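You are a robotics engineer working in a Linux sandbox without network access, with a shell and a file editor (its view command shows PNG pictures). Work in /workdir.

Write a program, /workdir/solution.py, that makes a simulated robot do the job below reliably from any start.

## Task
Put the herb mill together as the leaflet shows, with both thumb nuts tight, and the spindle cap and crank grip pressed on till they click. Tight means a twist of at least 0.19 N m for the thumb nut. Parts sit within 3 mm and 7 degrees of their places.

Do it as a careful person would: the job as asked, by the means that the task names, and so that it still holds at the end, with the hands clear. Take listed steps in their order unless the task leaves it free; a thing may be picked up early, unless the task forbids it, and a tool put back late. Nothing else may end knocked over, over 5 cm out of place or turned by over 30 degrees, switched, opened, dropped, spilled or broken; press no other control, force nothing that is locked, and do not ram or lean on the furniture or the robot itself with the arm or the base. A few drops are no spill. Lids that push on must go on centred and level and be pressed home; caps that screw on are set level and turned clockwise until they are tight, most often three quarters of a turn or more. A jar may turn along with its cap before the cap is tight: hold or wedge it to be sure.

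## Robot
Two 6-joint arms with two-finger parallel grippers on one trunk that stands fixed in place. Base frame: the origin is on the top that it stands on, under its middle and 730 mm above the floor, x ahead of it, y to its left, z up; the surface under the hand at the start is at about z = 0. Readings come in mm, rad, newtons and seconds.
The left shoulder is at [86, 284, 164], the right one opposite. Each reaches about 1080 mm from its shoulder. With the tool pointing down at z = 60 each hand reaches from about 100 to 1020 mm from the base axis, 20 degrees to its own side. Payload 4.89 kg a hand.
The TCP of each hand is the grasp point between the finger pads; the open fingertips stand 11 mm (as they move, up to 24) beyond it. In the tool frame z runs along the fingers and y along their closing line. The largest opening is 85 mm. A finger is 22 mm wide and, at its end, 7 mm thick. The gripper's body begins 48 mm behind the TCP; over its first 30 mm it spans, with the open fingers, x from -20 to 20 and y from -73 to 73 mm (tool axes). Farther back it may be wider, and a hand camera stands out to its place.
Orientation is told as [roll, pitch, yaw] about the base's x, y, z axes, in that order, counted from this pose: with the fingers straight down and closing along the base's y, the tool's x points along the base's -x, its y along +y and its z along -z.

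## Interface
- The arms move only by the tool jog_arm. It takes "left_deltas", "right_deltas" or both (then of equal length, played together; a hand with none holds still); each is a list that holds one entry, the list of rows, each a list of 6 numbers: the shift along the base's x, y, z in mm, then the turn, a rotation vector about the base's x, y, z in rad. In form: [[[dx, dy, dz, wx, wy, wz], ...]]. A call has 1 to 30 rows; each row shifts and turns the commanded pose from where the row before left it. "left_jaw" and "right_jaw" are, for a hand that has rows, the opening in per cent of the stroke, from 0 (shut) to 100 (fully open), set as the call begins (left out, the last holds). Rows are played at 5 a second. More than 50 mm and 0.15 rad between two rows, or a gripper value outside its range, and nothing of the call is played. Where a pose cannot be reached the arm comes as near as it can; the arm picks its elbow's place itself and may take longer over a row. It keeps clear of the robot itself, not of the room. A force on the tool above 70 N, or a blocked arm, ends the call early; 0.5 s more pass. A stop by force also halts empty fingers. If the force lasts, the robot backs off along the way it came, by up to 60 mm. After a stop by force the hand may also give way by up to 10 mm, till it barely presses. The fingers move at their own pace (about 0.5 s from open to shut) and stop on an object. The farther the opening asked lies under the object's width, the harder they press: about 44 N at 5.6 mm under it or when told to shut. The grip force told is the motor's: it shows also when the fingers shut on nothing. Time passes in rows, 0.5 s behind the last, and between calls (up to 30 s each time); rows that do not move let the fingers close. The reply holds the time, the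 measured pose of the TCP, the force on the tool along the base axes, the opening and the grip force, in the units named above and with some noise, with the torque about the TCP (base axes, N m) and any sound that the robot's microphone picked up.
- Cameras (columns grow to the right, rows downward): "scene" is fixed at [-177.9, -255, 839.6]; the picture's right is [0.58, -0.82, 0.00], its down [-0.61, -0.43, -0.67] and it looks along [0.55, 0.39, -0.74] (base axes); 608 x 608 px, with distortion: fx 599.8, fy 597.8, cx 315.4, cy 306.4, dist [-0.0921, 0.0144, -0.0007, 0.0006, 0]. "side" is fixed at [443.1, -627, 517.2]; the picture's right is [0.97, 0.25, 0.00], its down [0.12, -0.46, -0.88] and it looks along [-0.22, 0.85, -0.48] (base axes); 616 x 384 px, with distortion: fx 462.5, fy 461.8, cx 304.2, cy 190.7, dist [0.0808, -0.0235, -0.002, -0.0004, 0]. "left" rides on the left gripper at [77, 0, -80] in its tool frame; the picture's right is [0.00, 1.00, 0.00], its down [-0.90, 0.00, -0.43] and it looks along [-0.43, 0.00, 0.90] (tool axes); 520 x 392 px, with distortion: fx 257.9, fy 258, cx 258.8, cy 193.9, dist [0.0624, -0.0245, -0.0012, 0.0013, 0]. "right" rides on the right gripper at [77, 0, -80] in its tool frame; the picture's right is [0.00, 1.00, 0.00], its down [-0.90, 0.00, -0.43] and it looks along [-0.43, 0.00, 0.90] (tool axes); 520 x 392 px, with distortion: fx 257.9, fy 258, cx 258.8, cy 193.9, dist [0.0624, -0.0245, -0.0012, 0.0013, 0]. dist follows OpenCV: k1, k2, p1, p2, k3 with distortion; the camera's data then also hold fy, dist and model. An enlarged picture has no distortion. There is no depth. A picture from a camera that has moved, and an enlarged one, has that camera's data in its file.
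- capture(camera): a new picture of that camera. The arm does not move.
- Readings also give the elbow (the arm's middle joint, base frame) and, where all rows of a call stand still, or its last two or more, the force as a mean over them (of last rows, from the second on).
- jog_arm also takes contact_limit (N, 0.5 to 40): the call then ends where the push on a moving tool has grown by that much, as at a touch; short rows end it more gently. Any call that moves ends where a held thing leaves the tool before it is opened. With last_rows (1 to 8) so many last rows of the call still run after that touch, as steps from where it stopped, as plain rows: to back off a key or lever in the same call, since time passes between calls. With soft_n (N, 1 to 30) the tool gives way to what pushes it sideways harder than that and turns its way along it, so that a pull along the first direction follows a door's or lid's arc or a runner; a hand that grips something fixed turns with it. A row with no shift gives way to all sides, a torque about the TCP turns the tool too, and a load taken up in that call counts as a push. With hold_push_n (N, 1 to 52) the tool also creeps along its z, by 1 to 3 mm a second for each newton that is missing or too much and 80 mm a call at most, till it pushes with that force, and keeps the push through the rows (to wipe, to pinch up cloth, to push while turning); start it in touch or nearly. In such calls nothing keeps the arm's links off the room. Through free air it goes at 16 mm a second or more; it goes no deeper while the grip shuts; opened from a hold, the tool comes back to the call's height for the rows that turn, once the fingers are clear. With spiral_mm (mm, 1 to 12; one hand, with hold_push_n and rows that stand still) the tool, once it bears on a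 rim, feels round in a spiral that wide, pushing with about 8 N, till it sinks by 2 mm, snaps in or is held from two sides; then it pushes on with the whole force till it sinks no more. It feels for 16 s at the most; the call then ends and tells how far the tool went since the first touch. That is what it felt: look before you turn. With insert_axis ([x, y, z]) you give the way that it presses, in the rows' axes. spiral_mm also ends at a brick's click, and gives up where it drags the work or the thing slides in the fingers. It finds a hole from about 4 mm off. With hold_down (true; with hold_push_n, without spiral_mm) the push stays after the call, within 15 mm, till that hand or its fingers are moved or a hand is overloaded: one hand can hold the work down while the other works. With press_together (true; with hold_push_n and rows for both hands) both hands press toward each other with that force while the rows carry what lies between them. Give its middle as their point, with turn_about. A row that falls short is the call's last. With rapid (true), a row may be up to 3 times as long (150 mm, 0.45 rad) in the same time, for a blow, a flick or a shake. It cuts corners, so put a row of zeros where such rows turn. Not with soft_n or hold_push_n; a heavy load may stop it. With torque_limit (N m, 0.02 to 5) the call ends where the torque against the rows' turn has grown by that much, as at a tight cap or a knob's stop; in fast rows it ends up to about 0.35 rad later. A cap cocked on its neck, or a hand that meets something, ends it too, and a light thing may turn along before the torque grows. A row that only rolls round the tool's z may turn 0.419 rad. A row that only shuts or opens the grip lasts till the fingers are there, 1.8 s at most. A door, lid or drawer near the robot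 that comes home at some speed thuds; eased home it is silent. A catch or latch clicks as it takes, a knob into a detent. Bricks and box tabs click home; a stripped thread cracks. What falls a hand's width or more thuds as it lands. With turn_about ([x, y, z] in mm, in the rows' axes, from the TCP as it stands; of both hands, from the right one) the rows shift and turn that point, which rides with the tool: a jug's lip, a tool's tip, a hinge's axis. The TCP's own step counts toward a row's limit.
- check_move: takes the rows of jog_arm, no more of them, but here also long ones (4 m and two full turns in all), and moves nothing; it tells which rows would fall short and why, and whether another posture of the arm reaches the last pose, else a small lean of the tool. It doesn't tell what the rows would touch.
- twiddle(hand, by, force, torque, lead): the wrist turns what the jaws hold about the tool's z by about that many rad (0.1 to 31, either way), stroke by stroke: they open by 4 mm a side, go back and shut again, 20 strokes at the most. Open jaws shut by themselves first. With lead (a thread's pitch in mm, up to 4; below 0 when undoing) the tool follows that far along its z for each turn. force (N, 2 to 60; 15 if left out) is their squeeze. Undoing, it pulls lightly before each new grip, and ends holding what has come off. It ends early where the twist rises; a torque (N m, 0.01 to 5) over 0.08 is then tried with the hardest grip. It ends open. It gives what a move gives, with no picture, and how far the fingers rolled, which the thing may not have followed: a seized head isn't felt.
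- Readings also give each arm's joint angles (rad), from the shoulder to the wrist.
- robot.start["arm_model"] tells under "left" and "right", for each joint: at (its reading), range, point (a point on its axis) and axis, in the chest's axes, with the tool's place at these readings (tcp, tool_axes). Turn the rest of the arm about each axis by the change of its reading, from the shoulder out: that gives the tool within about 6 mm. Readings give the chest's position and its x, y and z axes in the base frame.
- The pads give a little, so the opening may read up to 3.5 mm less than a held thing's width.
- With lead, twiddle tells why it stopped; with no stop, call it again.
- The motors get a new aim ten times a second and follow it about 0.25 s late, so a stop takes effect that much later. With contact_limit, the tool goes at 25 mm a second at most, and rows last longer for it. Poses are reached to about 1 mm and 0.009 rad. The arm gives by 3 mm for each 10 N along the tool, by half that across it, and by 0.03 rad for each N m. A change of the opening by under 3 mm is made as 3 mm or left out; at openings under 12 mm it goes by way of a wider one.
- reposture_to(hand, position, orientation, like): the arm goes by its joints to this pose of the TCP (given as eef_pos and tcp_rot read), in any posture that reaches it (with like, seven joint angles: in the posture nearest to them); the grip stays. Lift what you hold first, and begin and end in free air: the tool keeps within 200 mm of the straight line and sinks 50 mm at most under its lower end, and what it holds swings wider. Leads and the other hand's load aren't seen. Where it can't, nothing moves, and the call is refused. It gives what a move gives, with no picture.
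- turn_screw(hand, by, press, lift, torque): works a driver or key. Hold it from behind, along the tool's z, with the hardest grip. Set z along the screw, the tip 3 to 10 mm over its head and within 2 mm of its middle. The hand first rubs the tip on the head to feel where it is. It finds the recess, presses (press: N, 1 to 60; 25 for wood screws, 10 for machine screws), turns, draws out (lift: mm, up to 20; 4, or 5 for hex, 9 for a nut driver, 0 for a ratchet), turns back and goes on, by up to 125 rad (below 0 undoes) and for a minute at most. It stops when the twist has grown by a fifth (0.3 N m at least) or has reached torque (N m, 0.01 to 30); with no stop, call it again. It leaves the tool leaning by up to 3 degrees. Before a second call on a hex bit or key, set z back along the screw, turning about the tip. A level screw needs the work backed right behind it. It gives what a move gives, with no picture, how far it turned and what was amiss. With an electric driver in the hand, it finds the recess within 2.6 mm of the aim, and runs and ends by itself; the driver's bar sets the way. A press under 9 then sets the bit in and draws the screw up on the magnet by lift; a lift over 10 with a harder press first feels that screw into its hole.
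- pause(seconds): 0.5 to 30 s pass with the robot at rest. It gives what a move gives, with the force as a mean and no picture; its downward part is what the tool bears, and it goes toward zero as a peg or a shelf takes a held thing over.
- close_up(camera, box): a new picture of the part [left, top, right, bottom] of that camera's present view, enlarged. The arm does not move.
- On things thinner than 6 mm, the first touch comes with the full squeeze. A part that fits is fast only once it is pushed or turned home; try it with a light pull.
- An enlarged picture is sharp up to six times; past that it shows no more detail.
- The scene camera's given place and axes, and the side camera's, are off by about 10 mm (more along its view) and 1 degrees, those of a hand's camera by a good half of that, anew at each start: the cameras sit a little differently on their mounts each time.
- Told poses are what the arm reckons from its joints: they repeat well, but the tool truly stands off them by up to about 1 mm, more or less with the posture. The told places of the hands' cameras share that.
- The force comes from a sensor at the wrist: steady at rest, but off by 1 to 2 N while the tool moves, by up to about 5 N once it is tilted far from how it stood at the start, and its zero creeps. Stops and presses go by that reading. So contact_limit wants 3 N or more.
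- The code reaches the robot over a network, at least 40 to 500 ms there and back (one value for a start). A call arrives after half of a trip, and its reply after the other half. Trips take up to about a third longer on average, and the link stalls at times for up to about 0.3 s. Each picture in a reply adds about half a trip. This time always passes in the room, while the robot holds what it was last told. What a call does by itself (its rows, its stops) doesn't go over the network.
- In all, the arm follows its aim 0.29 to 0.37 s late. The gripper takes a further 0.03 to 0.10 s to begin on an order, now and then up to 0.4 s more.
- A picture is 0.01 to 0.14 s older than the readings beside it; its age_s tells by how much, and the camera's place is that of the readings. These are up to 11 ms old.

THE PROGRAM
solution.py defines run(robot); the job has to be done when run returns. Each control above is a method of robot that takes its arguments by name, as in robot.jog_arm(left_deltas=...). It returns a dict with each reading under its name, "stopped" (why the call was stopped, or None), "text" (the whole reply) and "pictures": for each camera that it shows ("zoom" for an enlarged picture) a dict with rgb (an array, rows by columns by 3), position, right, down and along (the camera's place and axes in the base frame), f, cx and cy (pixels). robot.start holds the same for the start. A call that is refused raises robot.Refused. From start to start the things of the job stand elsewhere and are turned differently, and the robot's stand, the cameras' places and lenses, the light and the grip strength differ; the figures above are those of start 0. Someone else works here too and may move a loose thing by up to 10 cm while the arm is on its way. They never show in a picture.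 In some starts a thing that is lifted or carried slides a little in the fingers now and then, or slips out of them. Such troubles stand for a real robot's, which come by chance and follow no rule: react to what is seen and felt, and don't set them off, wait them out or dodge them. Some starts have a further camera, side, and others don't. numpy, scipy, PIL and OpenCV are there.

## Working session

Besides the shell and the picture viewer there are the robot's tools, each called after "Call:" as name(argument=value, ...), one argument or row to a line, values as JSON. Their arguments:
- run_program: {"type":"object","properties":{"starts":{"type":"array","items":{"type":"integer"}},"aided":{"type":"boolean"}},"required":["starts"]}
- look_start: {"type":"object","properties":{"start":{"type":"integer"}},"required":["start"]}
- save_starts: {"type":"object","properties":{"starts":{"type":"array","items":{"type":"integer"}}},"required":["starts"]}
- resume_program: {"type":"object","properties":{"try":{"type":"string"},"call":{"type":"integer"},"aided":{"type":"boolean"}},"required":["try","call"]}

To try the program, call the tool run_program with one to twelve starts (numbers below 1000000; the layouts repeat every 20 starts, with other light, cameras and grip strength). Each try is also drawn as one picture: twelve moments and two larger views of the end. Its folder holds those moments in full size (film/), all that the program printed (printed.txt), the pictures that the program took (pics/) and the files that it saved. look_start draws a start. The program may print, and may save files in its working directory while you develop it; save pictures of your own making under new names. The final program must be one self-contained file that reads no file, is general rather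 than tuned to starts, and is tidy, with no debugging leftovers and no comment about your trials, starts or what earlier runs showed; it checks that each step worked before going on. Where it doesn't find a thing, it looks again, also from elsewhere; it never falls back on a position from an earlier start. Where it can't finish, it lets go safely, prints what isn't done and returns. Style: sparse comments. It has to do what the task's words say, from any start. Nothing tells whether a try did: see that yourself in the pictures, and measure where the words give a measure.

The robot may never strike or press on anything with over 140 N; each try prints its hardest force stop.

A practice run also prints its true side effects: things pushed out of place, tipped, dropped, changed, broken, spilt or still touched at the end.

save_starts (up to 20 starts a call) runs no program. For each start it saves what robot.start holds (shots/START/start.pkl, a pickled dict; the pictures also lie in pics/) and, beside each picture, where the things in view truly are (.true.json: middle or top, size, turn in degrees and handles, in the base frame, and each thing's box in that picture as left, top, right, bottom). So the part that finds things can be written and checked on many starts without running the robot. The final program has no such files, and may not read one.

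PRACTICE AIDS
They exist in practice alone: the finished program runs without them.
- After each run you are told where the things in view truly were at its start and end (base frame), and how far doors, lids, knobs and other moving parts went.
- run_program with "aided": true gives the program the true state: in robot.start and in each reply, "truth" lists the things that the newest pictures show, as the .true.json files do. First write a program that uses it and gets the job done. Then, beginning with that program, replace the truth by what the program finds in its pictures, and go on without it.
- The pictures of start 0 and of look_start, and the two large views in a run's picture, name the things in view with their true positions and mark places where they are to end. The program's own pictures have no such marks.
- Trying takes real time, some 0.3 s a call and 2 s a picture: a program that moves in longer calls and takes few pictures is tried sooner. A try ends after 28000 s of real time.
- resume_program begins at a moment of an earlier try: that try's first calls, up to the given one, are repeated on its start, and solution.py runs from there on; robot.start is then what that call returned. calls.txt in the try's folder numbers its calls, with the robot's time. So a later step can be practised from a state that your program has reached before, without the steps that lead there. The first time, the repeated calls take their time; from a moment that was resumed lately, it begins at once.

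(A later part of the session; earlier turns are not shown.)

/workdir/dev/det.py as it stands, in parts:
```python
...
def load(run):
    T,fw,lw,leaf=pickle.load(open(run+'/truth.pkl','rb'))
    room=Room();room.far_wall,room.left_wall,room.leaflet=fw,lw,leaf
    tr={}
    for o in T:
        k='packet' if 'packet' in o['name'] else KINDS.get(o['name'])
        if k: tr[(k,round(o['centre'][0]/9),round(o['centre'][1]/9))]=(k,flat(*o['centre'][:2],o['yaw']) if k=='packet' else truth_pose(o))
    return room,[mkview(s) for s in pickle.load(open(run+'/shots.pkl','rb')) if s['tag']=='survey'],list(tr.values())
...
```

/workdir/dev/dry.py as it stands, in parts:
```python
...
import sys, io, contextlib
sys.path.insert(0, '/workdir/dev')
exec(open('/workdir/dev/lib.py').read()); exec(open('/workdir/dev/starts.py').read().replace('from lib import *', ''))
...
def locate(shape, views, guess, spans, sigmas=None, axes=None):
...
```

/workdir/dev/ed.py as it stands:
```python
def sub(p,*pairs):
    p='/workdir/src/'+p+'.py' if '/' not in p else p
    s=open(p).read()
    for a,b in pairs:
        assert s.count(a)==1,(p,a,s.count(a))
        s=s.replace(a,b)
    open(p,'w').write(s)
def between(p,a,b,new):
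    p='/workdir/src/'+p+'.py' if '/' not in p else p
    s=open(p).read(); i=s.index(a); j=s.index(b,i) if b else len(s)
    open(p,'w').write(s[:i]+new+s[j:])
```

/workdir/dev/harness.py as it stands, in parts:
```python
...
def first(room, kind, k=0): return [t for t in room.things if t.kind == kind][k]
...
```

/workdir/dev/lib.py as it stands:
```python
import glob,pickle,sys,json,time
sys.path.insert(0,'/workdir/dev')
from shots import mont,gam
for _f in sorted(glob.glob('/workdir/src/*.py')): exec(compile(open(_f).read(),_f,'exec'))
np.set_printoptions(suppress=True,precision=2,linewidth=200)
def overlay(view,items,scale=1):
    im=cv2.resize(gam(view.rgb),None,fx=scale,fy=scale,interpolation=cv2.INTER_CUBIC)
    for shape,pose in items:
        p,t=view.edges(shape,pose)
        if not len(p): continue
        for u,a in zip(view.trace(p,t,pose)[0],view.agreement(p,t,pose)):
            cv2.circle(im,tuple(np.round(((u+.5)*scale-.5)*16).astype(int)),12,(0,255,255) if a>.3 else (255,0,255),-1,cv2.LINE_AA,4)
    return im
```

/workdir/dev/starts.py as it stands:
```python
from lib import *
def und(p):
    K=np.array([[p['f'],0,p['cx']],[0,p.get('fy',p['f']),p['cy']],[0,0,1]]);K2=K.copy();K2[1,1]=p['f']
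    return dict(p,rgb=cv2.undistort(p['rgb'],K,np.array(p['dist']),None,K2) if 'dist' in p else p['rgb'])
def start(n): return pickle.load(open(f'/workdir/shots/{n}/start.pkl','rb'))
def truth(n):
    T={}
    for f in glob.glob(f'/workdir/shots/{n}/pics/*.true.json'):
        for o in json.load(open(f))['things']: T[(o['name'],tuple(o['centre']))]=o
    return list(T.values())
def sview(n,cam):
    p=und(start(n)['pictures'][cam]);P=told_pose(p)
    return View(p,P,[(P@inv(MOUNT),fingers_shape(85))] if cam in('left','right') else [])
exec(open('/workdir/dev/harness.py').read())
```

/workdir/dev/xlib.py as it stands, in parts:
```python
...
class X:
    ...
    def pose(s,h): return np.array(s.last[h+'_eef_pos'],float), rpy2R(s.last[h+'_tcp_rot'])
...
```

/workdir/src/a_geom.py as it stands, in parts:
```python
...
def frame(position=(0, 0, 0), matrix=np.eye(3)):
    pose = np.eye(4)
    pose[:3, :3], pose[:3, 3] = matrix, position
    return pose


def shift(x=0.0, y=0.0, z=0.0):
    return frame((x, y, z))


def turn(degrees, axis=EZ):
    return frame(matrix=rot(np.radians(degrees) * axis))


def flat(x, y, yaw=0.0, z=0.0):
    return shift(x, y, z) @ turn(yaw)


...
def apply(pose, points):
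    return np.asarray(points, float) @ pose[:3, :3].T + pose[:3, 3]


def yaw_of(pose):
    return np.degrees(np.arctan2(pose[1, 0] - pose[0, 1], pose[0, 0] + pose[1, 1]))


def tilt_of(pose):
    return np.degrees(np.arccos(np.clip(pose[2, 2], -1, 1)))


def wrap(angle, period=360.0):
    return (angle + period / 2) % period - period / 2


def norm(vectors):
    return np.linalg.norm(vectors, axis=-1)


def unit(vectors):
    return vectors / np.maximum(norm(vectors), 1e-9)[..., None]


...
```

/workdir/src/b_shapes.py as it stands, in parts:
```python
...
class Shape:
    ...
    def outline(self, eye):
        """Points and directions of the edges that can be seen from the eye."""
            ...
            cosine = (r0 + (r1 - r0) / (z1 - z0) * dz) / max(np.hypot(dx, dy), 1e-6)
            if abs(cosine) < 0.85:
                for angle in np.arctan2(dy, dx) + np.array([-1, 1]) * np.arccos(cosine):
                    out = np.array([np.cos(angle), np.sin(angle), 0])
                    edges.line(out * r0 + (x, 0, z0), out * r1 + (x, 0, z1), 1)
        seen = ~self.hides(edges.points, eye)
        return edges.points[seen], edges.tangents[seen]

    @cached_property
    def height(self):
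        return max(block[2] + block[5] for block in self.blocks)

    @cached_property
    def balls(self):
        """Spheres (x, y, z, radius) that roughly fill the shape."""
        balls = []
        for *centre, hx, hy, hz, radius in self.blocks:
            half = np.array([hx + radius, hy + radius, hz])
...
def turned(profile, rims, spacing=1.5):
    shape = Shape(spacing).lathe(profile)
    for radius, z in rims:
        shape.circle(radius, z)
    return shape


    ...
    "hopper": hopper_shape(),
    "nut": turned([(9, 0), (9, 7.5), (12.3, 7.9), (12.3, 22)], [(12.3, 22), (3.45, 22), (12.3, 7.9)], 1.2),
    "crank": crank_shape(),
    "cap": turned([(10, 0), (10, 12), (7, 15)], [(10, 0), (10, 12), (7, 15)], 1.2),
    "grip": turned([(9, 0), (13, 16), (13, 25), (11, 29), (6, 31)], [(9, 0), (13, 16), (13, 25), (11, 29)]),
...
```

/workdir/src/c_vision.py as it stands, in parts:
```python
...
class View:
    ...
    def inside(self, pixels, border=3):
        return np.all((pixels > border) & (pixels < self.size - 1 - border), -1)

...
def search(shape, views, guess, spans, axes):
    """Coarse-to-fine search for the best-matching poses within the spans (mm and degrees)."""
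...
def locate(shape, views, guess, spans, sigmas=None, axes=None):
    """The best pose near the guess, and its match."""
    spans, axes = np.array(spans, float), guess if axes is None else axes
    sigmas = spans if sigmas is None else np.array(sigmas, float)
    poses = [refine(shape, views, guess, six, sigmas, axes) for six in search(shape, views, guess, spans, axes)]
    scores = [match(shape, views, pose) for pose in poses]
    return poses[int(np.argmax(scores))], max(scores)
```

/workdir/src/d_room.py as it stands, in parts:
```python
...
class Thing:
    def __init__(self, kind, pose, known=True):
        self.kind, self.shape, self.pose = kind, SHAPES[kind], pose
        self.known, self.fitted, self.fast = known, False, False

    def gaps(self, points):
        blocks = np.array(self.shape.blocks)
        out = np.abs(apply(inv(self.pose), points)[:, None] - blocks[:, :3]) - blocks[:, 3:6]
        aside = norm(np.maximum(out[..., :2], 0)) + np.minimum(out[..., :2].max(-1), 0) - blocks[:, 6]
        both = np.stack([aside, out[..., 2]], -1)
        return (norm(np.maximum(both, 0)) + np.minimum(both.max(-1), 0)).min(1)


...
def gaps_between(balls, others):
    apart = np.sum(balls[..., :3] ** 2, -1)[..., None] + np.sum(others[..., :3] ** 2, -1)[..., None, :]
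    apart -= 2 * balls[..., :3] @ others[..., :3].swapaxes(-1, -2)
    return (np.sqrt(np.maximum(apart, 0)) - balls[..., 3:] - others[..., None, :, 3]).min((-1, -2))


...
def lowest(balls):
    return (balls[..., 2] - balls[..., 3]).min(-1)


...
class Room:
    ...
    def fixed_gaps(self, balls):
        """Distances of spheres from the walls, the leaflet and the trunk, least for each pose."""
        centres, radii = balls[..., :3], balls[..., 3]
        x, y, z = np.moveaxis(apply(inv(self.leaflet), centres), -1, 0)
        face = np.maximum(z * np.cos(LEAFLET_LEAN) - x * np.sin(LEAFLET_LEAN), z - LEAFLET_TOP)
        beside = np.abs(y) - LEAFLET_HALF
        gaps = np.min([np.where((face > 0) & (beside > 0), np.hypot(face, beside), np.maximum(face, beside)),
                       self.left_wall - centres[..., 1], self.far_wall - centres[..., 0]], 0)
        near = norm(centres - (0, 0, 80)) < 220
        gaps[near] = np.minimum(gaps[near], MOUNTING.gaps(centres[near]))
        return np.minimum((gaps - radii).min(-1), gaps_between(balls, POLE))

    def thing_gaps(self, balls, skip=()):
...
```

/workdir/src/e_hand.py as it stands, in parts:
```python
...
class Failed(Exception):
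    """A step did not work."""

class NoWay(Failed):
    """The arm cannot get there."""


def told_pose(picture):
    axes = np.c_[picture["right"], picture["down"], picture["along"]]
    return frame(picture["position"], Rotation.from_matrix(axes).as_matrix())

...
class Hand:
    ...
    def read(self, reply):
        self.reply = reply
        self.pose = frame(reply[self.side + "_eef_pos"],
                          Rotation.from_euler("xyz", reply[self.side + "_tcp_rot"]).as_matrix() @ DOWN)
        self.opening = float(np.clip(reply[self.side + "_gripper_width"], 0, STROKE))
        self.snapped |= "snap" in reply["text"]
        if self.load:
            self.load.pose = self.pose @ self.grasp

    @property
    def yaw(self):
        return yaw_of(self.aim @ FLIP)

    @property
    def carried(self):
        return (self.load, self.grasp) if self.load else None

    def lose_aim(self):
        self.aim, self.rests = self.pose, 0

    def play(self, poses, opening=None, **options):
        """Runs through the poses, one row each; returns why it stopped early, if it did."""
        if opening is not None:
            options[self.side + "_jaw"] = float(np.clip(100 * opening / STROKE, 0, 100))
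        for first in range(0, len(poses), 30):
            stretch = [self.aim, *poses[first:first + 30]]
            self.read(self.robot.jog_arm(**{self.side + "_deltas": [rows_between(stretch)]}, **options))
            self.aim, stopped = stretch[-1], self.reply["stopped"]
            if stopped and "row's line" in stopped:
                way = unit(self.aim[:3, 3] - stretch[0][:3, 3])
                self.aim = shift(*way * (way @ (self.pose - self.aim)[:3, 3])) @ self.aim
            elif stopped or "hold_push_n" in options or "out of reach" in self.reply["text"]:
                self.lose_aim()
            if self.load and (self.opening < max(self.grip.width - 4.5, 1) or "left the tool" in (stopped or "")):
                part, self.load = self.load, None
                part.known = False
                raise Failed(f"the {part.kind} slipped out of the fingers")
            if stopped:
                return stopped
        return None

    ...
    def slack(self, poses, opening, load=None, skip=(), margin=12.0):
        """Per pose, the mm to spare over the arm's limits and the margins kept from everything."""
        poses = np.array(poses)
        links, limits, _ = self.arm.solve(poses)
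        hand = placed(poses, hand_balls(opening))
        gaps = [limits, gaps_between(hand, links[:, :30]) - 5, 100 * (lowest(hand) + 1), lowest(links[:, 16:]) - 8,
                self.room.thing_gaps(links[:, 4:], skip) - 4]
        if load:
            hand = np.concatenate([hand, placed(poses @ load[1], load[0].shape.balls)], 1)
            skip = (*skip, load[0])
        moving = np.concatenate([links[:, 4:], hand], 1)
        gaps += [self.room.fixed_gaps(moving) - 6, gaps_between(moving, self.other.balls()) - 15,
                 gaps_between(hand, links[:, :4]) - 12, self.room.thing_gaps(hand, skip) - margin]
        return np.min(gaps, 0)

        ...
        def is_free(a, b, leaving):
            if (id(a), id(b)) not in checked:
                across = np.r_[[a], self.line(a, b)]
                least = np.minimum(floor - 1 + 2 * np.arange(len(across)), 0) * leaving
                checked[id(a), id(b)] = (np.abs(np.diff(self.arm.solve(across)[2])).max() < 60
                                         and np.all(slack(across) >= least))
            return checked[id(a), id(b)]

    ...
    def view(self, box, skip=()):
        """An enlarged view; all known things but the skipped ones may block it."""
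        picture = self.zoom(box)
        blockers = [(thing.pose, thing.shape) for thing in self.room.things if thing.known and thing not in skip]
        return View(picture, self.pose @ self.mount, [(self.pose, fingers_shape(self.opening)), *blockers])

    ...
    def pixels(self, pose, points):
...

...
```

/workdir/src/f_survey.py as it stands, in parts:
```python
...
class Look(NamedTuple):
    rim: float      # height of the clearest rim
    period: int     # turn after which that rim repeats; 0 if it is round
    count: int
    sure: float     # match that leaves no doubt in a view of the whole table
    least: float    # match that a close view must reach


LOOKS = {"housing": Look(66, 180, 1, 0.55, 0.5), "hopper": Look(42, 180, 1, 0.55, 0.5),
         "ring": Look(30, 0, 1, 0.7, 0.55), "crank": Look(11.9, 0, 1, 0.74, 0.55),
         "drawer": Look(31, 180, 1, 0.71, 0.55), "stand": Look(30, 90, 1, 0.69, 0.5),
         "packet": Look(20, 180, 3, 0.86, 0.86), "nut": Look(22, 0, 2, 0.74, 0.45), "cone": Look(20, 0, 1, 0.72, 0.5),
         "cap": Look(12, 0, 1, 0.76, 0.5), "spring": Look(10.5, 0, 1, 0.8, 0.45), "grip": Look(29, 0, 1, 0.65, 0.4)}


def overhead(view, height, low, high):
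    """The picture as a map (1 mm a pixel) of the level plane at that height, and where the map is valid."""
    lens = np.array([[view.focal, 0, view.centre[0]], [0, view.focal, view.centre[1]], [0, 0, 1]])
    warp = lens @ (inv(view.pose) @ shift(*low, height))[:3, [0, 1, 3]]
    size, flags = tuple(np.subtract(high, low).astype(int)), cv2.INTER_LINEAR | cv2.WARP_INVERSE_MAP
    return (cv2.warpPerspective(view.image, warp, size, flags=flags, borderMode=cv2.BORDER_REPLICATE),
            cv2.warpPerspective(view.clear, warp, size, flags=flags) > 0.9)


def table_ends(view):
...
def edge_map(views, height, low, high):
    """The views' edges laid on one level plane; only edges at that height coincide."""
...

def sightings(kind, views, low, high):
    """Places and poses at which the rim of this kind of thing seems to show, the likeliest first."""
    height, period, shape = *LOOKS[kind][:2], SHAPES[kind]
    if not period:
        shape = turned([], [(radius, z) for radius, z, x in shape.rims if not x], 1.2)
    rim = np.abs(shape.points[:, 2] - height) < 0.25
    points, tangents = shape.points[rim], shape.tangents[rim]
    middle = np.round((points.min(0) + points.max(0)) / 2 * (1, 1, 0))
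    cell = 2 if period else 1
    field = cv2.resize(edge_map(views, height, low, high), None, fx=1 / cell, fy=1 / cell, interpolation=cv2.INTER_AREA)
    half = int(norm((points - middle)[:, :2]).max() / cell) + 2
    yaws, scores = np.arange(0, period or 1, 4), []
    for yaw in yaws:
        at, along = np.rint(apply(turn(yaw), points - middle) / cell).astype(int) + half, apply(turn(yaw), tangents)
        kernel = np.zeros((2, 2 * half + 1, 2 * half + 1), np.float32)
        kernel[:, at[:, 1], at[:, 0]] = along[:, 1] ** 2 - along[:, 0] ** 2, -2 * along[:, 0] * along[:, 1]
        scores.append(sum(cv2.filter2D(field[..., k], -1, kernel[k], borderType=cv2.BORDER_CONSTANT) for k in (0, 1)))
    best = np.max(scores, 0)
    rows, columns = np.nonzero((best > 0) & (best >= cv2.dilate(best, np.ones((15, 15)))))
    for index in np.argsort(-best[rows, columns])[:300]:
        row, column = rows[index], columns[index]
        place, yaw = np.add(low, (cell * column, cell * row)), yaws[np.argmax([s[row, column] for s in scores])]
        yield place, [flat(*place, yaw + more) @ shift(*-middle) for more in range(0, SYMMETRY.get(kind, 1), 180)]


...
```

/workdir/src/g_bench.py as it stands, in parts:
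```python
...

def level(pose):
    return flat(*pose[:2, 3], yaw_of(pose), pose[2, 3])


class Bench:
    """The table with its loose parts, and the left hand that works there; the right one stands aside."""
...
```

View /workdir/v/m.png

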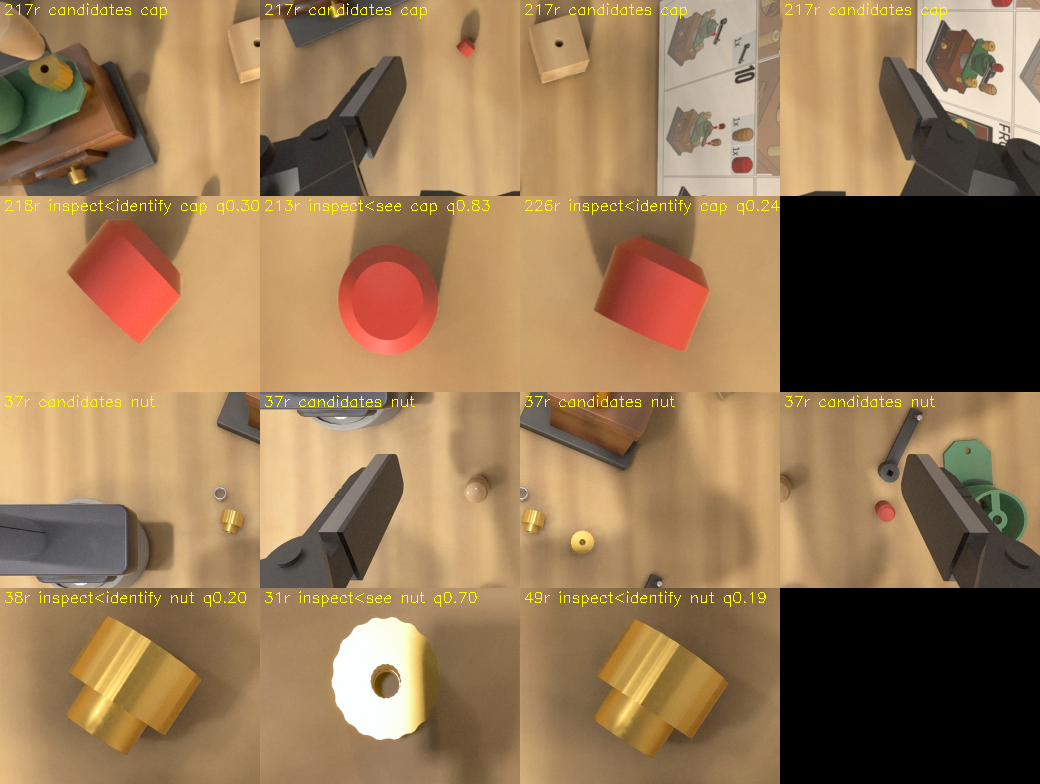

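```bash
cd /workdir; python3 - <<'EOF'
import glob,re
for d in sorted(glob.glob('runs/03[012]_start*')):
    try: L=open(d+'/log.txt').read()
    except: continue
    h=re.findall(r'TRUTH housing \[[^\]]*\] yaw (-?\d+)',L); c=re.findall(r'TRUTH crank \[[^\]]*, (\d+)\.0\] yaw (-?\d+)',L)
    c=[(int(y)-int(h[-1])+180)%360-180 for z,y in c if 140<int(z)<148]
    f=re.findall(r'is_seated<\S+ crank q(\S+) d\[([^\]]*)\]',L)
    print(d[5:],c,[(q,x.split()[-1]) for q,x in f[::2]])
EOF
```

```text
030_start1 [] []
030_start10 [0, 1] [('0.75', '0.3')]
030_start2 [-1, -1, 0] [('0.68', '0.2')]
030_start23 [0, 4, 4] [('0.71', '3.1')]
030_start33 [] []
030_start5 [0, 0, 1] [('0.74', '0.9')]
030_start7 [0, 0, -1] [('0.71', '0.1')]
030_start8 [0, -1, 0, 1] [('0.77', '-0.2')]
031_start11 [] []
031_start12 [-1, -1, 0, -1] [('0.76', '-0.1')]
031_start14 [0, -1] [('0.79', '-0.4')]
031_start17 [-1, 0] [('0.76', '0.3')]
031_start19 [0, 0, 0] [('0.79', '0.4')]
031_start21 [0, 4, 4, 5] [('0.71', '4.')]
031_start22 [0, 0] [('0.64', '-0.3')]
031_start29 [0, 0] [('0.80', '-0.2')]
031_start35 [0, 0] [('0.74', '0.4'), ('0.75', '-0.1'), ('0.72', '0.')]
031_start38 [] []
031_start53 [-1, -1] [('0.80', '-0.3')]
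031_start56 [0, 0, 1] [('0.80', '0.2')]
032_start24 [0, 3, 3, 4] [('0.73', '2.9')]
032_start25 [0, 0, 0] [('0.81', '-0.1')]
032_start26 [1, 0, 0] [('0.79', '1.')]
032_start27 [0, 0, 0, 1, 3, 1] [('0.76', '-0.')]
032_start28 [12, 12, 19, 23] [('0.63', '12.9')]
032_start30 [0, 0, 0] [('0.76', '-0.2')]
032_start31 [-1, -2, -2] [('0.73', '-1.4')]
032_start34 [] []
032_start42 [0, 0, 0, 1] [('0.72', '0.1')]
032_start43 [] []
032_start58 [-2, 0, 2, 2, 2] [('0.72', '2.')]
032_start73 [1, 1] [('0.83', '-0.2')]
```

```bash
cd /workdir; python3 - <<'EOF'
import json,glob,re
for s in list(range(20))+[38,58]:
    seen={}
    for f in glob.glob(f'shots/{s}/**/*.true.json',recursive=True):
        d=json.load(open(f)); d=d if isinstance(d,list) else d.get('things',d)
        for o in d:
            if 'leaflet' in o['name'] or 'card' in o['name']: seen[tuple(o['centre'])]=(o['name'],o.get('yaw'),o.get('size'))
    print(s,seen)
EOF
grep -h "   room" runs/032_start58/log.txt runs/031_start38/log.txt; grep -n "force on the tool\|blocked" runs/032_start58/log.txt | cut -c1-250 | head
```

```text
0 {(613.0, 169.0, 133.0): ('leaflet', -91.0, [420.0, 193.0, 265.0])}
1 {(625.0, 81.0, 133.0): ('leaflet', -92.0, [420.0, 193.0, 265.0])}
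2 {(628.0, 100.0, 133.0): ('leaflet', -90.0, [420.0, 193.0, 265.0])}
3 {(534.0, 115.0, 133.0): ('leaflet', -90.0, [420.0, 193.0, 265.0])}
4 {(577.0, 288.0, 133.0): ('leaflet', -88.0, [420.0, 193.0, 265.0])}
5 {(623.0, 39.0, 133.0): ('leaflet', -88.0, [420.0, 193.0, 265.0])}
6 {(619.0, 168.0, 133.0): ('leaflet', -87.0, [420.0, 193.0, 265.0])}
7 {(631.0, 146.0, 133.0): ('leaflet', -90.0, [420.0, 193.0, 265.0])}
8 {(615.0, 121.0, 133.0): ('leaflet', -95.0, [420.0, 193.0, 265.0])}
9 {(633.0, 120.0, 133.0): ('leaflet', -90.0, [420.0, 193.0, 265.0]), (680.0, -540.0, 148.0): ('leaflet', -90.0, [420.0, 115.0, 296.0])}
10 {(630.0, 46.0, 133.0): ('leaflet', -89.0, [420.0, 193.0, 265.0])}
11 {(610.0, 98.0, 133.0): ('leaflet', -89.0, [420.0, 193.0, 265.0]), (681.0, -540.0, 148.0): ('leaflet', -90.0, [420.0, 115.0, 296.0])}
12 {(635.0, 79.0, 133.0): ('leaflet', -90.0, [420.0, 193.0, 265.0])}
13 {(631.0, 109.0, 133.0): ('leaflet', -90.0, [420.0, 193.0, 265.0])}
14 {(629.0, 100.0, 133.0): ('leaflet', -90.0, [420.0, 193.0, 265.0])}
15 {(632.0, -36.0, 133.0): ('leaflet', -91.0, [420.0, 193.0, 265.0])}
16 {(625.0, 50.0, 133.0): ('leaflet', -89.0, [420.0, 193.0, 265.0])}
17 {(572.0, 155.0, 133.0): ('leaflet', -89.0, [420.0, 193.0, 265.0])}
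18 {(633.0, 201.0, 133.0): ('leaflet', -91.0, [420.0, 193.0, 265.0])}
19 {(634.0, 235.0, 133.0): ('leaflet', -90.0, [420.0, 193.0, 265.0])}
38 {(633.0, 201.0, 133.0): ('leaflet', -90.0, [420.0, 193.0, 265.0])}
58 {(633.0, 201.0, 133.0): ('leaflet', -91.0, [420.0, 193.0, 265.0])}
   room [535.3 200.    0.    0.    0.   -0.3] 741.0 643.0
1073:#919 t1516 follow<travel<approach l [251.9 288.4 207.8] [-0. -0. -8.] w25.1 g32 F[0. 0. 0.]   the left upper arm leant on something, up to 29 N | stopped in row 14 (left hand): the arm was blocked (upper arm on something outside); the commanded 
1406:#1565 t2316 follow<travel<go_and_see l [ 678.4 -233.3   76.8] [   5.   46. -173.] w85.1 g0 F[-4.  1.  4.]  left_jaw=100 stopped in row 18 (left hand): the force on the tool passed its limit at 84 N (the readings are from after the stop); the com
1418:#1571 t2321 follow<travel<go_and_see l [ 685.2 -230.1   65.4] [   6.   46. -177.] w85.5 g0 F[-20.   3.  12.]  left_jaw=100 stopped in row 2 (left hand): the force on the tool passed its limit at 70 N (the readings are from after the stop); the c
```

```bash
cd /workdir; python3 - <<'EOF'
import json,glob,re
walls={}
for d in glob.glob('runs/0[23]*_start*'):
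    try: m=re.search(r'   room \[[^\]]*\] (\S+) (\S+)',open(d+'/log.txt').read())
    except: continue
    if m: walls[int(d.split('start')[1])%20]=(float(m[1]),float(m[2]))
for s in range(20):
    seen={};parts=[]
    for f in glob.glob(f'shots/{s}/**/*.true.json',recursive=True):
        d=json.load(open(f)); d=d if isinstance(d,list) else d.get('things',d)
        for o in d:
            n=o['name']
            if any(k in n for k in ('burr','spindle','crank','nut','hopper','drawer','housing')): parts.append(o['centre'])
            elif 'leaflet' not in n or o['centre'][1]<-200: seen[n[:22]]=o['centre'][:2]
    k=sorted(seen,key=lambda n:-seen[n][1])[:3]
    print(s,walls.get(s),'min part',min(parts,key=lambda c:c[1])[:2],[(n,seen[n]) for n in k], seen.get('leaflet'))
EOF
```

```text
0 None min part [243.0, -139.0] [('cornflower tea packet', [460.0, -222.0]), ('marigold tea packet', [360.0, -222.0])] None
1 (745.0, 543.0) min part [361.0, -190.0] [('cornflower tea packet', [460.0, -272.0]), ('marigold tea packet', [360.0, -272.0])] None
2 (747.0, 543.0) min part [154.0, -112.0] [('cornflower tea packet', [460.0, -272.0]), ('marigold tea packet', [360.0, -272.0])] None
3 (646.0, 544.0) min part [252.0, -146.0] [] None
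4 (695.0, 693.0) min part [370.0, -7.0] [('cornflower tea packet', [410.0, -122.0]), ('marigold tea packet', [310.0, -122.0])] None
5 (746.0, 543.0) min part [331.0, -209.0] [('marigold tea packet', [360.0, -272.0]), ('cornflower tea packet', [460.0, -272.0])] None
6 (745.0, 593.0) min part [501.0, -159.0] [('cornflower tea packet', [460.0, -222.0]), ('marigold tea packet', [360.0, -222.0])] None
7 (744.0, 542.0) min part [259.0, -174.0] [('cornflower tea packet', [460.0, -272.0]), ('marigold tea packet', [360.0, -272.0])] None
8 (743.0, 543.0) min part [566.0, -193.0] [('cornflower tea packet', [460.0, -272.0]), ('marigold tea packet', [360.0, -272.0]), ('cream mailer left lid ', [497.0, -437.0])] None
9 (745.0, 541.0) min part [295.0, -196.0] [('cornflower tea packet', [460.0, -272.0]), ('leaflet', [680.0, -540.0])] [680.0, -540.0]
10 (744.0, 543.0) min part [506.0, -200.0] [('cornflower tea packet', [460.0, -272.0]), ('marigold tea packet', [360.0, -272.0])] None
11 (745.0, 543.0) min part [373.0, -174.0] [('cornflower tea packet', [460.0, -272.0]), ('leaflet', [681.0, -540.0])] [681.0, -540.0]
12 (747.0, 542.0) min part [392.0, -177.0] [('cornflower tea packet', [460.0, -272.0]), ('marigold tea packet', [360.0, -272.0])] None
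13 (745.0, 543.0) min part [233.0, -172.0] [('cornflower tea packet', [460.0, -272.0]), ('marigold tea packet', [360.0, -272.0])] None
14 (744.0, 544.0) min part [227.0, -140.0] [('cornflower tea packet', [460.0, -272.0]), ('marigold tea packet', [360.0, -272.0])] None
15 (746.0, 542.0) min part [178.0, -166.0] [('cornflower tea packet', [460.0, -272.0]), ('marigold tea packet', [360.0, -272.0])] None
16 (745.0, 593.0) min part [168.0, -133.0] [('cornflower tea packet', [460.0, -222.0]), ('marigold tea packet', [360.0, -222.0])] None
17 (697.0, 592.0) min part [367.0, -84.0] [('cornflower tea packet', [410.0, -222.0]), ('marigold tea packet', [310.0, -222.0])] None
18 (741.0, 643.0) min part [413.0, 14.0] [('cornflower tea packet', [460.0, -172.0]), ('marigold tea packet', [360.0, -172.0])] None
19 (744.0, 643.0) min part [316.0, -105.0] [('cornflower tea packet', [460.0, -172.0]), ('marigold tea packet', [360.0, -172.0])] None
```

```bash
cd /workdir; cp -r src /tmp/src_before_falls; cat > /tmp/e1.py <<'EOF'
import sys; sys.path.insert(0,'/workdir/dev')
from ed import *
sub('a_geom', ('''def wrap(angle''', '''def level(pose):
    return flat(*pose[:2, 3], yaw_of(pose), pose[2, 3])


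def wrap(angle'''))
sub('b_shapes',
('''    @cached_property
    def height(self):''', '''    def grounded(self, pose):
        """The shape so turned, with its middle over the origin and its lowest point on the table."""
        points = self.points @ pose[:3, :3].T
        middle = (points.min(0) + points.max(0)) / 2
        return frame(-np.r_[middle[:2], points[:, 2].min()], pose[:3, :3])

    @cached_property
    def height(self):'''),
('''    "nut": turned([(9, 0), (9, 7.5), (12.3, 7.9), (12.3, 22)], [(12.3, 22), (3.45, 22), (12.3, 7.9)], 1.2),''',
 '''    "nut": turned([(7.8, 0), (7.8, 7.5), (12.3, 7.9), (12.3, 22)],
                  [(12.3, 22), (3.45, 22), (12.3, 7.9), (7.8, 0), (3.45, 0)], 1.2),'''),
('''[(10, 0), (10, 12), (7, 15)], 1.2),''', '''[(5.5, 0), (10, 0), (10, 12), (7, 15)], 1.2),'''))
sub('c_vision', ('''guess if axes is None else axes''', '''level(guess) if axes is None else axes'''))
sub('d_room',
('''        self.known, self.fitted, self.fast = known, False, False
''', '''        self.known, self.strayed, self.fitted, self.fast = known, False, False, False

    @property
    def upright(self):
        return tilt_of(self.pose) < 20
'''),
('''        """Distances of spheres from the walls, the leaflet and the trunk, least for each pose."""''',
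 '''        """Distances of spheres from the walls, the leaflet, the neighbouring work and the trunk; least per pose."""'''),
('''        gaps = np.min([np.where((face > 0) & (beside > 0), np.hypot(face, beside), np.maximum(face, beside)),
''', '''        neighbour = ((centres - (self.far_wall - 135, self.left_wall - 865, 305)) * (-1, 1, 1)).max(-1)
        gaps = np.min([np.where((face > 0) & (beside > 0), np.hypot(face, beside), np.maximum(face, beside)), neighbour,
'''))
sub('e_hand',
('''class NoWay(Failed):
    """The arm cannot get there."""
''', '''class NoWay(Failed):
    """The arm cannot get there."""


class Lost(Exception):
    """A thing was looked for everywhere, in vain."""
'''),
('''                part.known = False
                raise Failed(f"the {part.kind} slipped''', '''                part.known, part.strayed = False, True
                raise Failed(f"the {part.kind} slipped'''),
('''        gaps = [limits, gaps_between(hand, links[:, :30]) - 5, 100 * (lowest(hand) + 1), lowest(links[:, 16:]) - 8,
                self.room.thing_gaps(links[:, 4:], skip) - 4]
''', '''        gaps = [limits, 100 * (lowest(hand) + 1), lowest(links[:, 16:]) - 8,
                self.room.thing_gaps(links[:, 4:7], skip) - 16, self.room.thing_gaps(links[:, 7:], skip) - 4]
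'''),
('''                 gaps_between(hand, links[:, :4]) - 12, self.room.thing_gaps(hand, skip) - margin]''',
 '''                 gaps_between(hand, links[:, :7]) - 14, gaps_between(hand, links[:, 7:30]) - 5,
                 self.room.thing_gaps(hand, skip) - margin]'''))

sub('f_survey',
('''    least: float    # match that a close view must reach
''', '''    least: float    # match that a close view must reach
    falls: tuple = ()  # tilts at which it may come to rest after a fall
'''))
between('f_survey', 'LOOKS = {', '\n\ndef overhead', '''LOOKS = {
    "housing": Look(66, 180, 1, 0.55, 0.5),
    "hopper": Look(42, 180, 1, 0.55, 0.5),
    "ring": Look(30, 0, 1, 0.7, 0.55, (90,)),
    "crank": Look(11.9, 0, 1, 0.74, 0.55),
    "drawer": Look(31, 180, 1, 0.71, 0.55),
    "stand": Look(30, 90, 1, 0.69, 0.5),
    "packet": Look(20, 180, 3, 0.86, 0.86),
    "nut": Look(22, 0, 2, 0.74, 0.45, (90, 180)),
    "cone": Look(20, 0, 1, 0.72, 0.5, (120, 180)),
    "cap": Look(12, 0, 1, 0.76, 0.5, (90, 180)),
    "spring": Look(10.5, 0, 1, 0.8, 0.45, (90,)),
    "grip": Look(29, 0, 1, 0.65, 0.4, (90, 76)),
    "spindle": Look(0, 0, 1, 1.0, 0.45, (90,)),
}
''')
between('f_survey', 'def sightings(', None, '''def template(kind, tilt):
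    """The edges that show best from above, the pose they belong to, their height, and the period of their turn."""
    height, period, shape = *LOOKS[kind][:2], SHAPES[kind]
    if tilt:
        rest = shape.grounded(turn(tilt, EY))
        points, tangents = shape.outline(apply(inv(rest), 1e4 * EZ))
        points, tangents = apply(rest, points), tangents @ rest[:3, :3].T
        shown = np.abs(tangents[:, 2]) < 0.9
        return points[shown], unit(tangents[shown, :2]) @ np.eye(2, 3), rest, points[:, 2].max() / 2, 360
    if not period:
        shape = turned([], [(radius, z) for radius, z, x in shape.rims if not x], 1.2)
    rim = np.abs(shape.points[:, 2] - height) < 0.25
    points = shape.points[rim]
    rest = shift(*-np.round((points.min(0) + points.max(0))[:2] / 2))
    return apply(rest, points), shape.tangents[rim], rest, height, period


def sightings(kind, tilt, views, low, high):
    """Places and poses at which this kind of thing seems to show, the likeliest first."""
    points, tangents, rest, height, period = template(kind, tilt)
    reach = norm(points[:, :2]).max()
    cell = 2 if period and reach > 25 else 1
    field = cv2.resize(edge_map(views, height, low, high), None, fx=1 / cell, fy=1 / cell, interpolation=cv2.INTER_AREA)
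    half, best, yaws = int(reach / cell) + 2, 0.0, 0
    for yaw in range(0, period or 1, 4 if cell == 2 else 10):
        at, along = np.rint(apply(turn(yaw), points) / cell).astype(int) + half, apply(turn(yaw), tangents)
        kernel = np.zeros((2, 2 * half + 1, 2 * half + 1), np.float32)
        kernel[:, at[:, 1], at[:, 0]] = along[:, 1] ** 2 - along[:, 0] ** 2, -2 * along[:, 0] * along[:, 1]
        score = sum(cv2.filter2D(field[..., k], -1, kernel[k], borderType=cv2.BORDER_CONSTANT) for k in (0, 1))
        best, yaws = np.maximum(best, score), np.where(score > best, yaw, yaws)
    rows, columns = np.nonzero((best > 0) & (best >= cv2.dilate(best, np.ones((15, 15)))))
    for index in np.argsort(-best[rows, columns])[:300]:
        place, yaw = np.add(low, (cell * columns[index], cell * rows[index])), yaws[rows[index], columns[index]]
        yield place, [flat(*place, yaw + more) @ rest for more in range(0, SYMMETRY.get(kind, 1), 180)]


def candidates(kind, tilt, views, low, high, is_free):
    """Fits (pose, quality) of the kind, at this tilt, in free places of the table."""
    fits, spans = [], [3, 3, 0, 0, 0, min(SYMMETRY.get(kind, 0) / 2, 100)]
    if tilt or LOOKS[kind].period:
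        spans = [6, 6, 0, 0, 0, 4]
    for place, guesses in sightings(kind, tilt, views, low, high):
        near = [view for view in views if view.inside(view.pixels((*place, 10)), -120)]
        if near and is_free(place):
            fits.append(max((locate(SHAPES[kind], near, pose, spans) for pose in guesses), key=lambda fit: fit[1]))
        if len(fits) == LOOKS[kind].count + 3:
            break
    return fits


def fallen_fits(thing, view):
    """Fits of the thing where it is, in each of the ways in which it can come to rest."""
    place, fits = thing.middle[:2], []
    for tilt in (0,) * (thing.kind != "spindle") + LOOKS[thing.kind].falls:
        swing = 15 * (tilt % 180 > 0 or thing.kind == "cone")
        for yaw in range(0, 360 if tilt % 180 else 1, 30):
            guess = flat(*place, yaw) @ thing.shape.grounded(turn(tilt, EY)) if tilt else flat(*place)
            fits.append(locate(thing.shape, [view], guess, [8, 8, 0, 0, 0, swing], axes=flat(*place)))
    return fits


''')
sub('d_room', ('''    def gaps(self, points):''', '''    @property
    def middle(self):
        return apply(self.pose, (0, 0, self.shape.height / 2))

    def gaps(self, points):'''))
EOF
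python3 /tmp/e1.py; cat dev/ed.py; cat dev/dry.py
```

```text
def sub(p,*pairs):
    p='/workdir/src/'+p+'.py' if '/' not in p else p
    s=open(p).read()
    for a,b in pairs:
        assert s.count(a)==1,(p,a,s.count(a))
        s=s.replace(a,b)
    open(p,'w').write(s)
def between(p,a,b,new):
    p='/workdir/src/'+p+'.py' if '/' not in p else p
    s=open(p).read(); i=s.index(a); j=s.index(b,i) if b else len(s)
    open(p,'w').write(s[:i]+new+s[j:])
"""dry run with perfect vision and a kinematic robot: python3 dev/dry.py [-v] n..."""
import sys, io, contextlib
sys.path.insert(0, '/workdir/dev')
exec(open('/workdir/dev/lib.py').read()); exec(open('/workdir/dev/starts.py').read().replace('from lib import *', ''))
import traceback
VERB = '-v' in sys.argv
def scatter(room, rng):
    D = pickle.load(open('/workdir/dev/kinds.pkl', 'rb'))
    old = room.things; room.things = [t for t in old if t.kind == 'packet']
    order = ['housing', 'stand', 'drawer', 'hopper', 'crank', 'ring', 'cone', 'grip', 'nut', 'cap', 'spring']
    for t in sorted([t for t in old if t.kind in order], key=lambda t: order.index(t.kind)):
        for k in range(5000):
            x, y, wall = D[t.kind][rng.integers(len(D[t.kind]))][:3]
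            t.pose = flat(*rng.normal((x, y - wall + room.left_wall), 35), rng.uniform(-180, 180)); b = placed(t.pose, t.shape.balls); d = norm(b[:, :2] - (60, 420)) - b[:, 3]
            if (room.thing_gaps(b) > (10 if t.kind == 'hopper' else 22) and room.fixed_gaps(b) > (55 if t.kind in ('drawer', 'cone', 'spring') else 23) and d.min() > dict(housing=145, drawer=85).get(t.kind, 120) and norm(t.pose[:2, 3] - (60, 420)) < 800
                and (room.left_wall - b[:, 1] - b[:, 3]).min() > 55 and norm(t.pose[:2, 3]) > (175 if t.kind == 'housing' else 95) and norm(b[:, :2] - (60, -420)).min() > 120 and t.pose[0, 3] < room.far_wall - 100): break
        room.things.append(t)
        if t.kind == 'stand': room.things.append(Thing('spindle', raised(t.pose, 4)))
class Dry:
    class Refused(Exception): pass
    def __init__(s, n):
        seed = n; n = n % 20; s.start = start(n); T = truth(n); s.room = room_from_truth(T); s.r = {k: v for k, v in s.start.items() if k not in ('pictures', 'arm_model')}
        s.r['text'] = ''; s.r['stopped'] = None; s.held = None; s.calls = 0; s.notes = []; s.worst = (99, '')
        s.P = {h: frame(s.r[h + '_eef_pos'], Rotation.from_euler('xyz', s.r[h + '_tcp_rot']).as_matrix() @ DOWN) for h in ('left', 'right')}
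        s.home = {id(t): t.pose.copy() for t in s.room.things}; s.tw = 0
        if not any(t.kind == 'stand' for t in s.room.things): s.room.things.append(Thing('stand', raised(s.one('spindle').pose, -4)))
        for o in T:
            if 'packet' in o['name']: s.room.things.append(Thing('packet', flat(*o['centre'][:2], 0)))
        if seed >= 20: scatter(s.room, np.random.default_rng(seed))
    def one(s, k): return [t for t in s.room.things if t.kind == k][0]
    def jog_arm(s, **k):
        r = s.r = dict(s.r); s.calls += 1; r['text'] = ''; r['stopped'] = None
        for h in ('left', 'right'):
            if h + '_deltas' not in k: continue
            rows = k[h + '_deltas'][0]; assert 1 <= len(rows) <= 30
            if h + '_jaw' in k:
                w = k[h + '_jaw'] * .85
                if callers(2, 1) == 'pinch' and w == 0: w = 35.5
                elif w == 0 and h == 'left' and not s.held:
                    tip = apply(s.P[h], (0, 0, 20))
                    c = [(norm(apply(t.pose, g.point) - tip), i, g) for i, t in enumerate(s.room.things) for g in GRIPS.get(t.kind, ())]
                    d, i, g = min(c)
                    if s.room.things[i].kind == 'nut' and callers(2, 2) == 'set_opening<regrip': w = g.width
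                    elif d < 18: s.held = s.room.things[i]; s.g = inv(s.P[h]) @ s.held.pose; w = g.width
                elif s.held and h == 'left' and w > r['left_gripper_width']:
                    t = s.held; s.held = None; H = s.one('housing').pose; loc = (inv(H) @ t.pose)[:3, 3]
                    if t.kind != 'housing' and loc[2] > 6:
                        x, y, z = SEATS[t.kind].place
                        t.pose = t.pose.copy(); t.pose[2, 3] = z
                        if t.kind == 'drawer': t.pose = H @ shift(x, y, z)
                    else: t.pose = flat(*t.pose[:2, 3], yaw_of(t.pose))
                r[h + '_gripper_width'] = w
            for w in np.array(rows):
                assert norm(w[:3]) <= 50 and norm(w[3:]) <= .15, w
                s.P[h] = frame(s.P[h][:3, 3] + w[:3], rot(w[3:]) @ s.P[h][:3, :3])
                if s.held and h == 'left': s.held.pose = s.P[h] @ s.g
            r[h + '_eef_pos'] = list(s.P[h][:3, 3]); r[h + '_tcp_rot'] = list(Rotation.from_matrix(s.P[h][:3, :3] @ DOWN).as_euler('xyz'))
            r['clock'] = round(r['clock'] + len(rows) * .2 + .9, 1)
            if 'hold_push_n' in k or callers(2, 1) == 'pinch' and k.get('left_jaw') == 0:
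                r['text'] = 'heard: snap'
                if callers(2, 1) == 'pinch':
                    t = s.P[h][:3, 2]; s.notes.append(f"PINCH lean{tilt_of(s.P[h] @ FLIP):.0f} head{wrap(np.degrees(np.arctan2(-t[1], -t[0])) - yaw_of(s.one('crank').pose)):.0f}")
                elif s.held and s.held.kind == 'grip': s.notes.append('NOPINCH')
            if 'torque_limit' in k: r['stopped'] = 'torque'
            r['left_moment'] = [0, 0, .3]
            if VERB: print('   ', s.calls, callers(), s.P[h][:3, 3], np.degrees(r[h + '_tcp_rot']).round(), r[h + '_gripper_width'])
        return r
    def check_move(s, **k): return dict(text='every row is in reach')
    def twiddle(s, **k):
        s.tw += 1; return dict(s.r, stopped='the twist at the wrist rose to the torque asked for')
    def pause(s, **k): return s.r
    def close_up(s, camera, box):
        C = s.P[camera] @ shift(77, 0, -80) @ turn(-25.51, EY) @ turn(90); z = 520 / (box[2] - box[0])
        return dict(s.r, text='', pictures=dict(zoom=dict(rgb=IMG, position=C[:3, 3], right=C[:3, 0], down=C[:3, 1], along=C[:3, 2], f=258 * z, cx=(258.8 - box[0]) * z, cy=(193.9 - box[1]) * z)))
IMG = np.zeros((392, 520, 3), np.uint8)
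def callers(n=2, k=4):
    out = []; f = sys._getframe(n)
    while f and len(out) < k:
        if f.f_code.co_name not in ('play', 'move', '<lambda>', '<genexpr>', '<listcomp>', 'wrapped', 'once', 'attempt', 'zoom', 'view'): out.append(f.f_code.co_name)
        f = f.f_back
    return '<'.join(out)
NAMES = {id(v): k for k, v in SHAPES.items()}
def _vinit(self, picture, pose, blockers=()):
    self.rgb, self.pose, self.blockers = picture["rgb"], pose, list(blockers)
    self.focal, self.centre = picture["f"], np.array([picture["cx"], picture["cy"]]); self.size = np.array(self.rgb.shape[1::-1])
View.__init__ = _vinit
def locate(shape, views, guess, spans, sigmas=None, axes=None):
    kind = NAMES.get(id(shape))
    if kind is None: return guess, 1.0
    t = min([t for t in R.room.things if t.kind == kind], key=lambda t: norm((t.pose - guess)[:3, 3]))
    if norm((t.pose - guess)[:3, 3]) > max(spans[:3]) * 1.5 + 3: return guess, 0.1
    pose = t.pose.copy()
    per = SYMMETRY.get(kind)
    d = yaw_of(guess) - yaw_of(pose)
    pose = pose @ turn(d - (wrap(d, per) if per else 0))
    n = sum(len(v.edges(shape, pose)[0]) for v in views)
    if n < 40: R.notes.append(f'few({n}):{callers(2,1)}:{kind}')
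    return pose, 0.85
def candidates(kind, views, low, high, is_free):
    return [(flat(*t.pose[:2, 3], yaw_of(t.pose)), 0.95) for t in R.room.things if t.kind == kind and is_free(t.pose[:2, 3])]
def table_ends(view): return R.room.far_wall - 6, R.room.left_wall - 6
def find_leaflet(views, far): return R.room.leaflet, 1.0
def traced(cls, *names):
    for name in names:
        def make(f, name):
            def wrapped(self, *a, **k):
                kind = getattr(a[0], 'kind', '') if a else ''
                if VERB: print('==', name, kind)
                t = time.process_time(); r = f(self, *a, **k); t = time.process_time() - t
                if name == 'bring_out': R.notes.append(f'out:{kind}>{a[0].pose[0,3]:.0f},{a[0].pose[1,3]:.0f}')
                if name == 'choose_site' and np.abs(r - self.housing.pose).max() > .3: R.notes.append(f'site{six(inv(self.housing.pose) @ r)[[0,1,5]].round()}')
                if name == 'take' and tilt_of(self.hand.pose @ FLIP) > 1: R.notes.append(f'pitch:{kind}:{tilt_of(self.hand.pose @ FLIP):.0f}')
                if t > 8: R.notes.append(f'slow:{name}:{kind}:{t:.0f}')
                return r
            return wrapped
        setattr(cls, name, make(getattr(cls, name), name))
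traced(Assembly, 'choose_site', 'bring_out', 'slide_housing', 'set_down', 'take')
if __name__ == '__main__':
    for n in [int(a) for a in sys.argv[1:] if a != '-v']:
        R = Dry(n); t = time.process_time(); print('---', n)
        try: run(R)
        except Exception: traceback.print_exc(limit=-4)
        print(f'   clock {R.r["clock"]:.0f} calls {R.calls} cpu {time.process_time() - t:.0f}', ' '.join(R.notes), flush=True)
```

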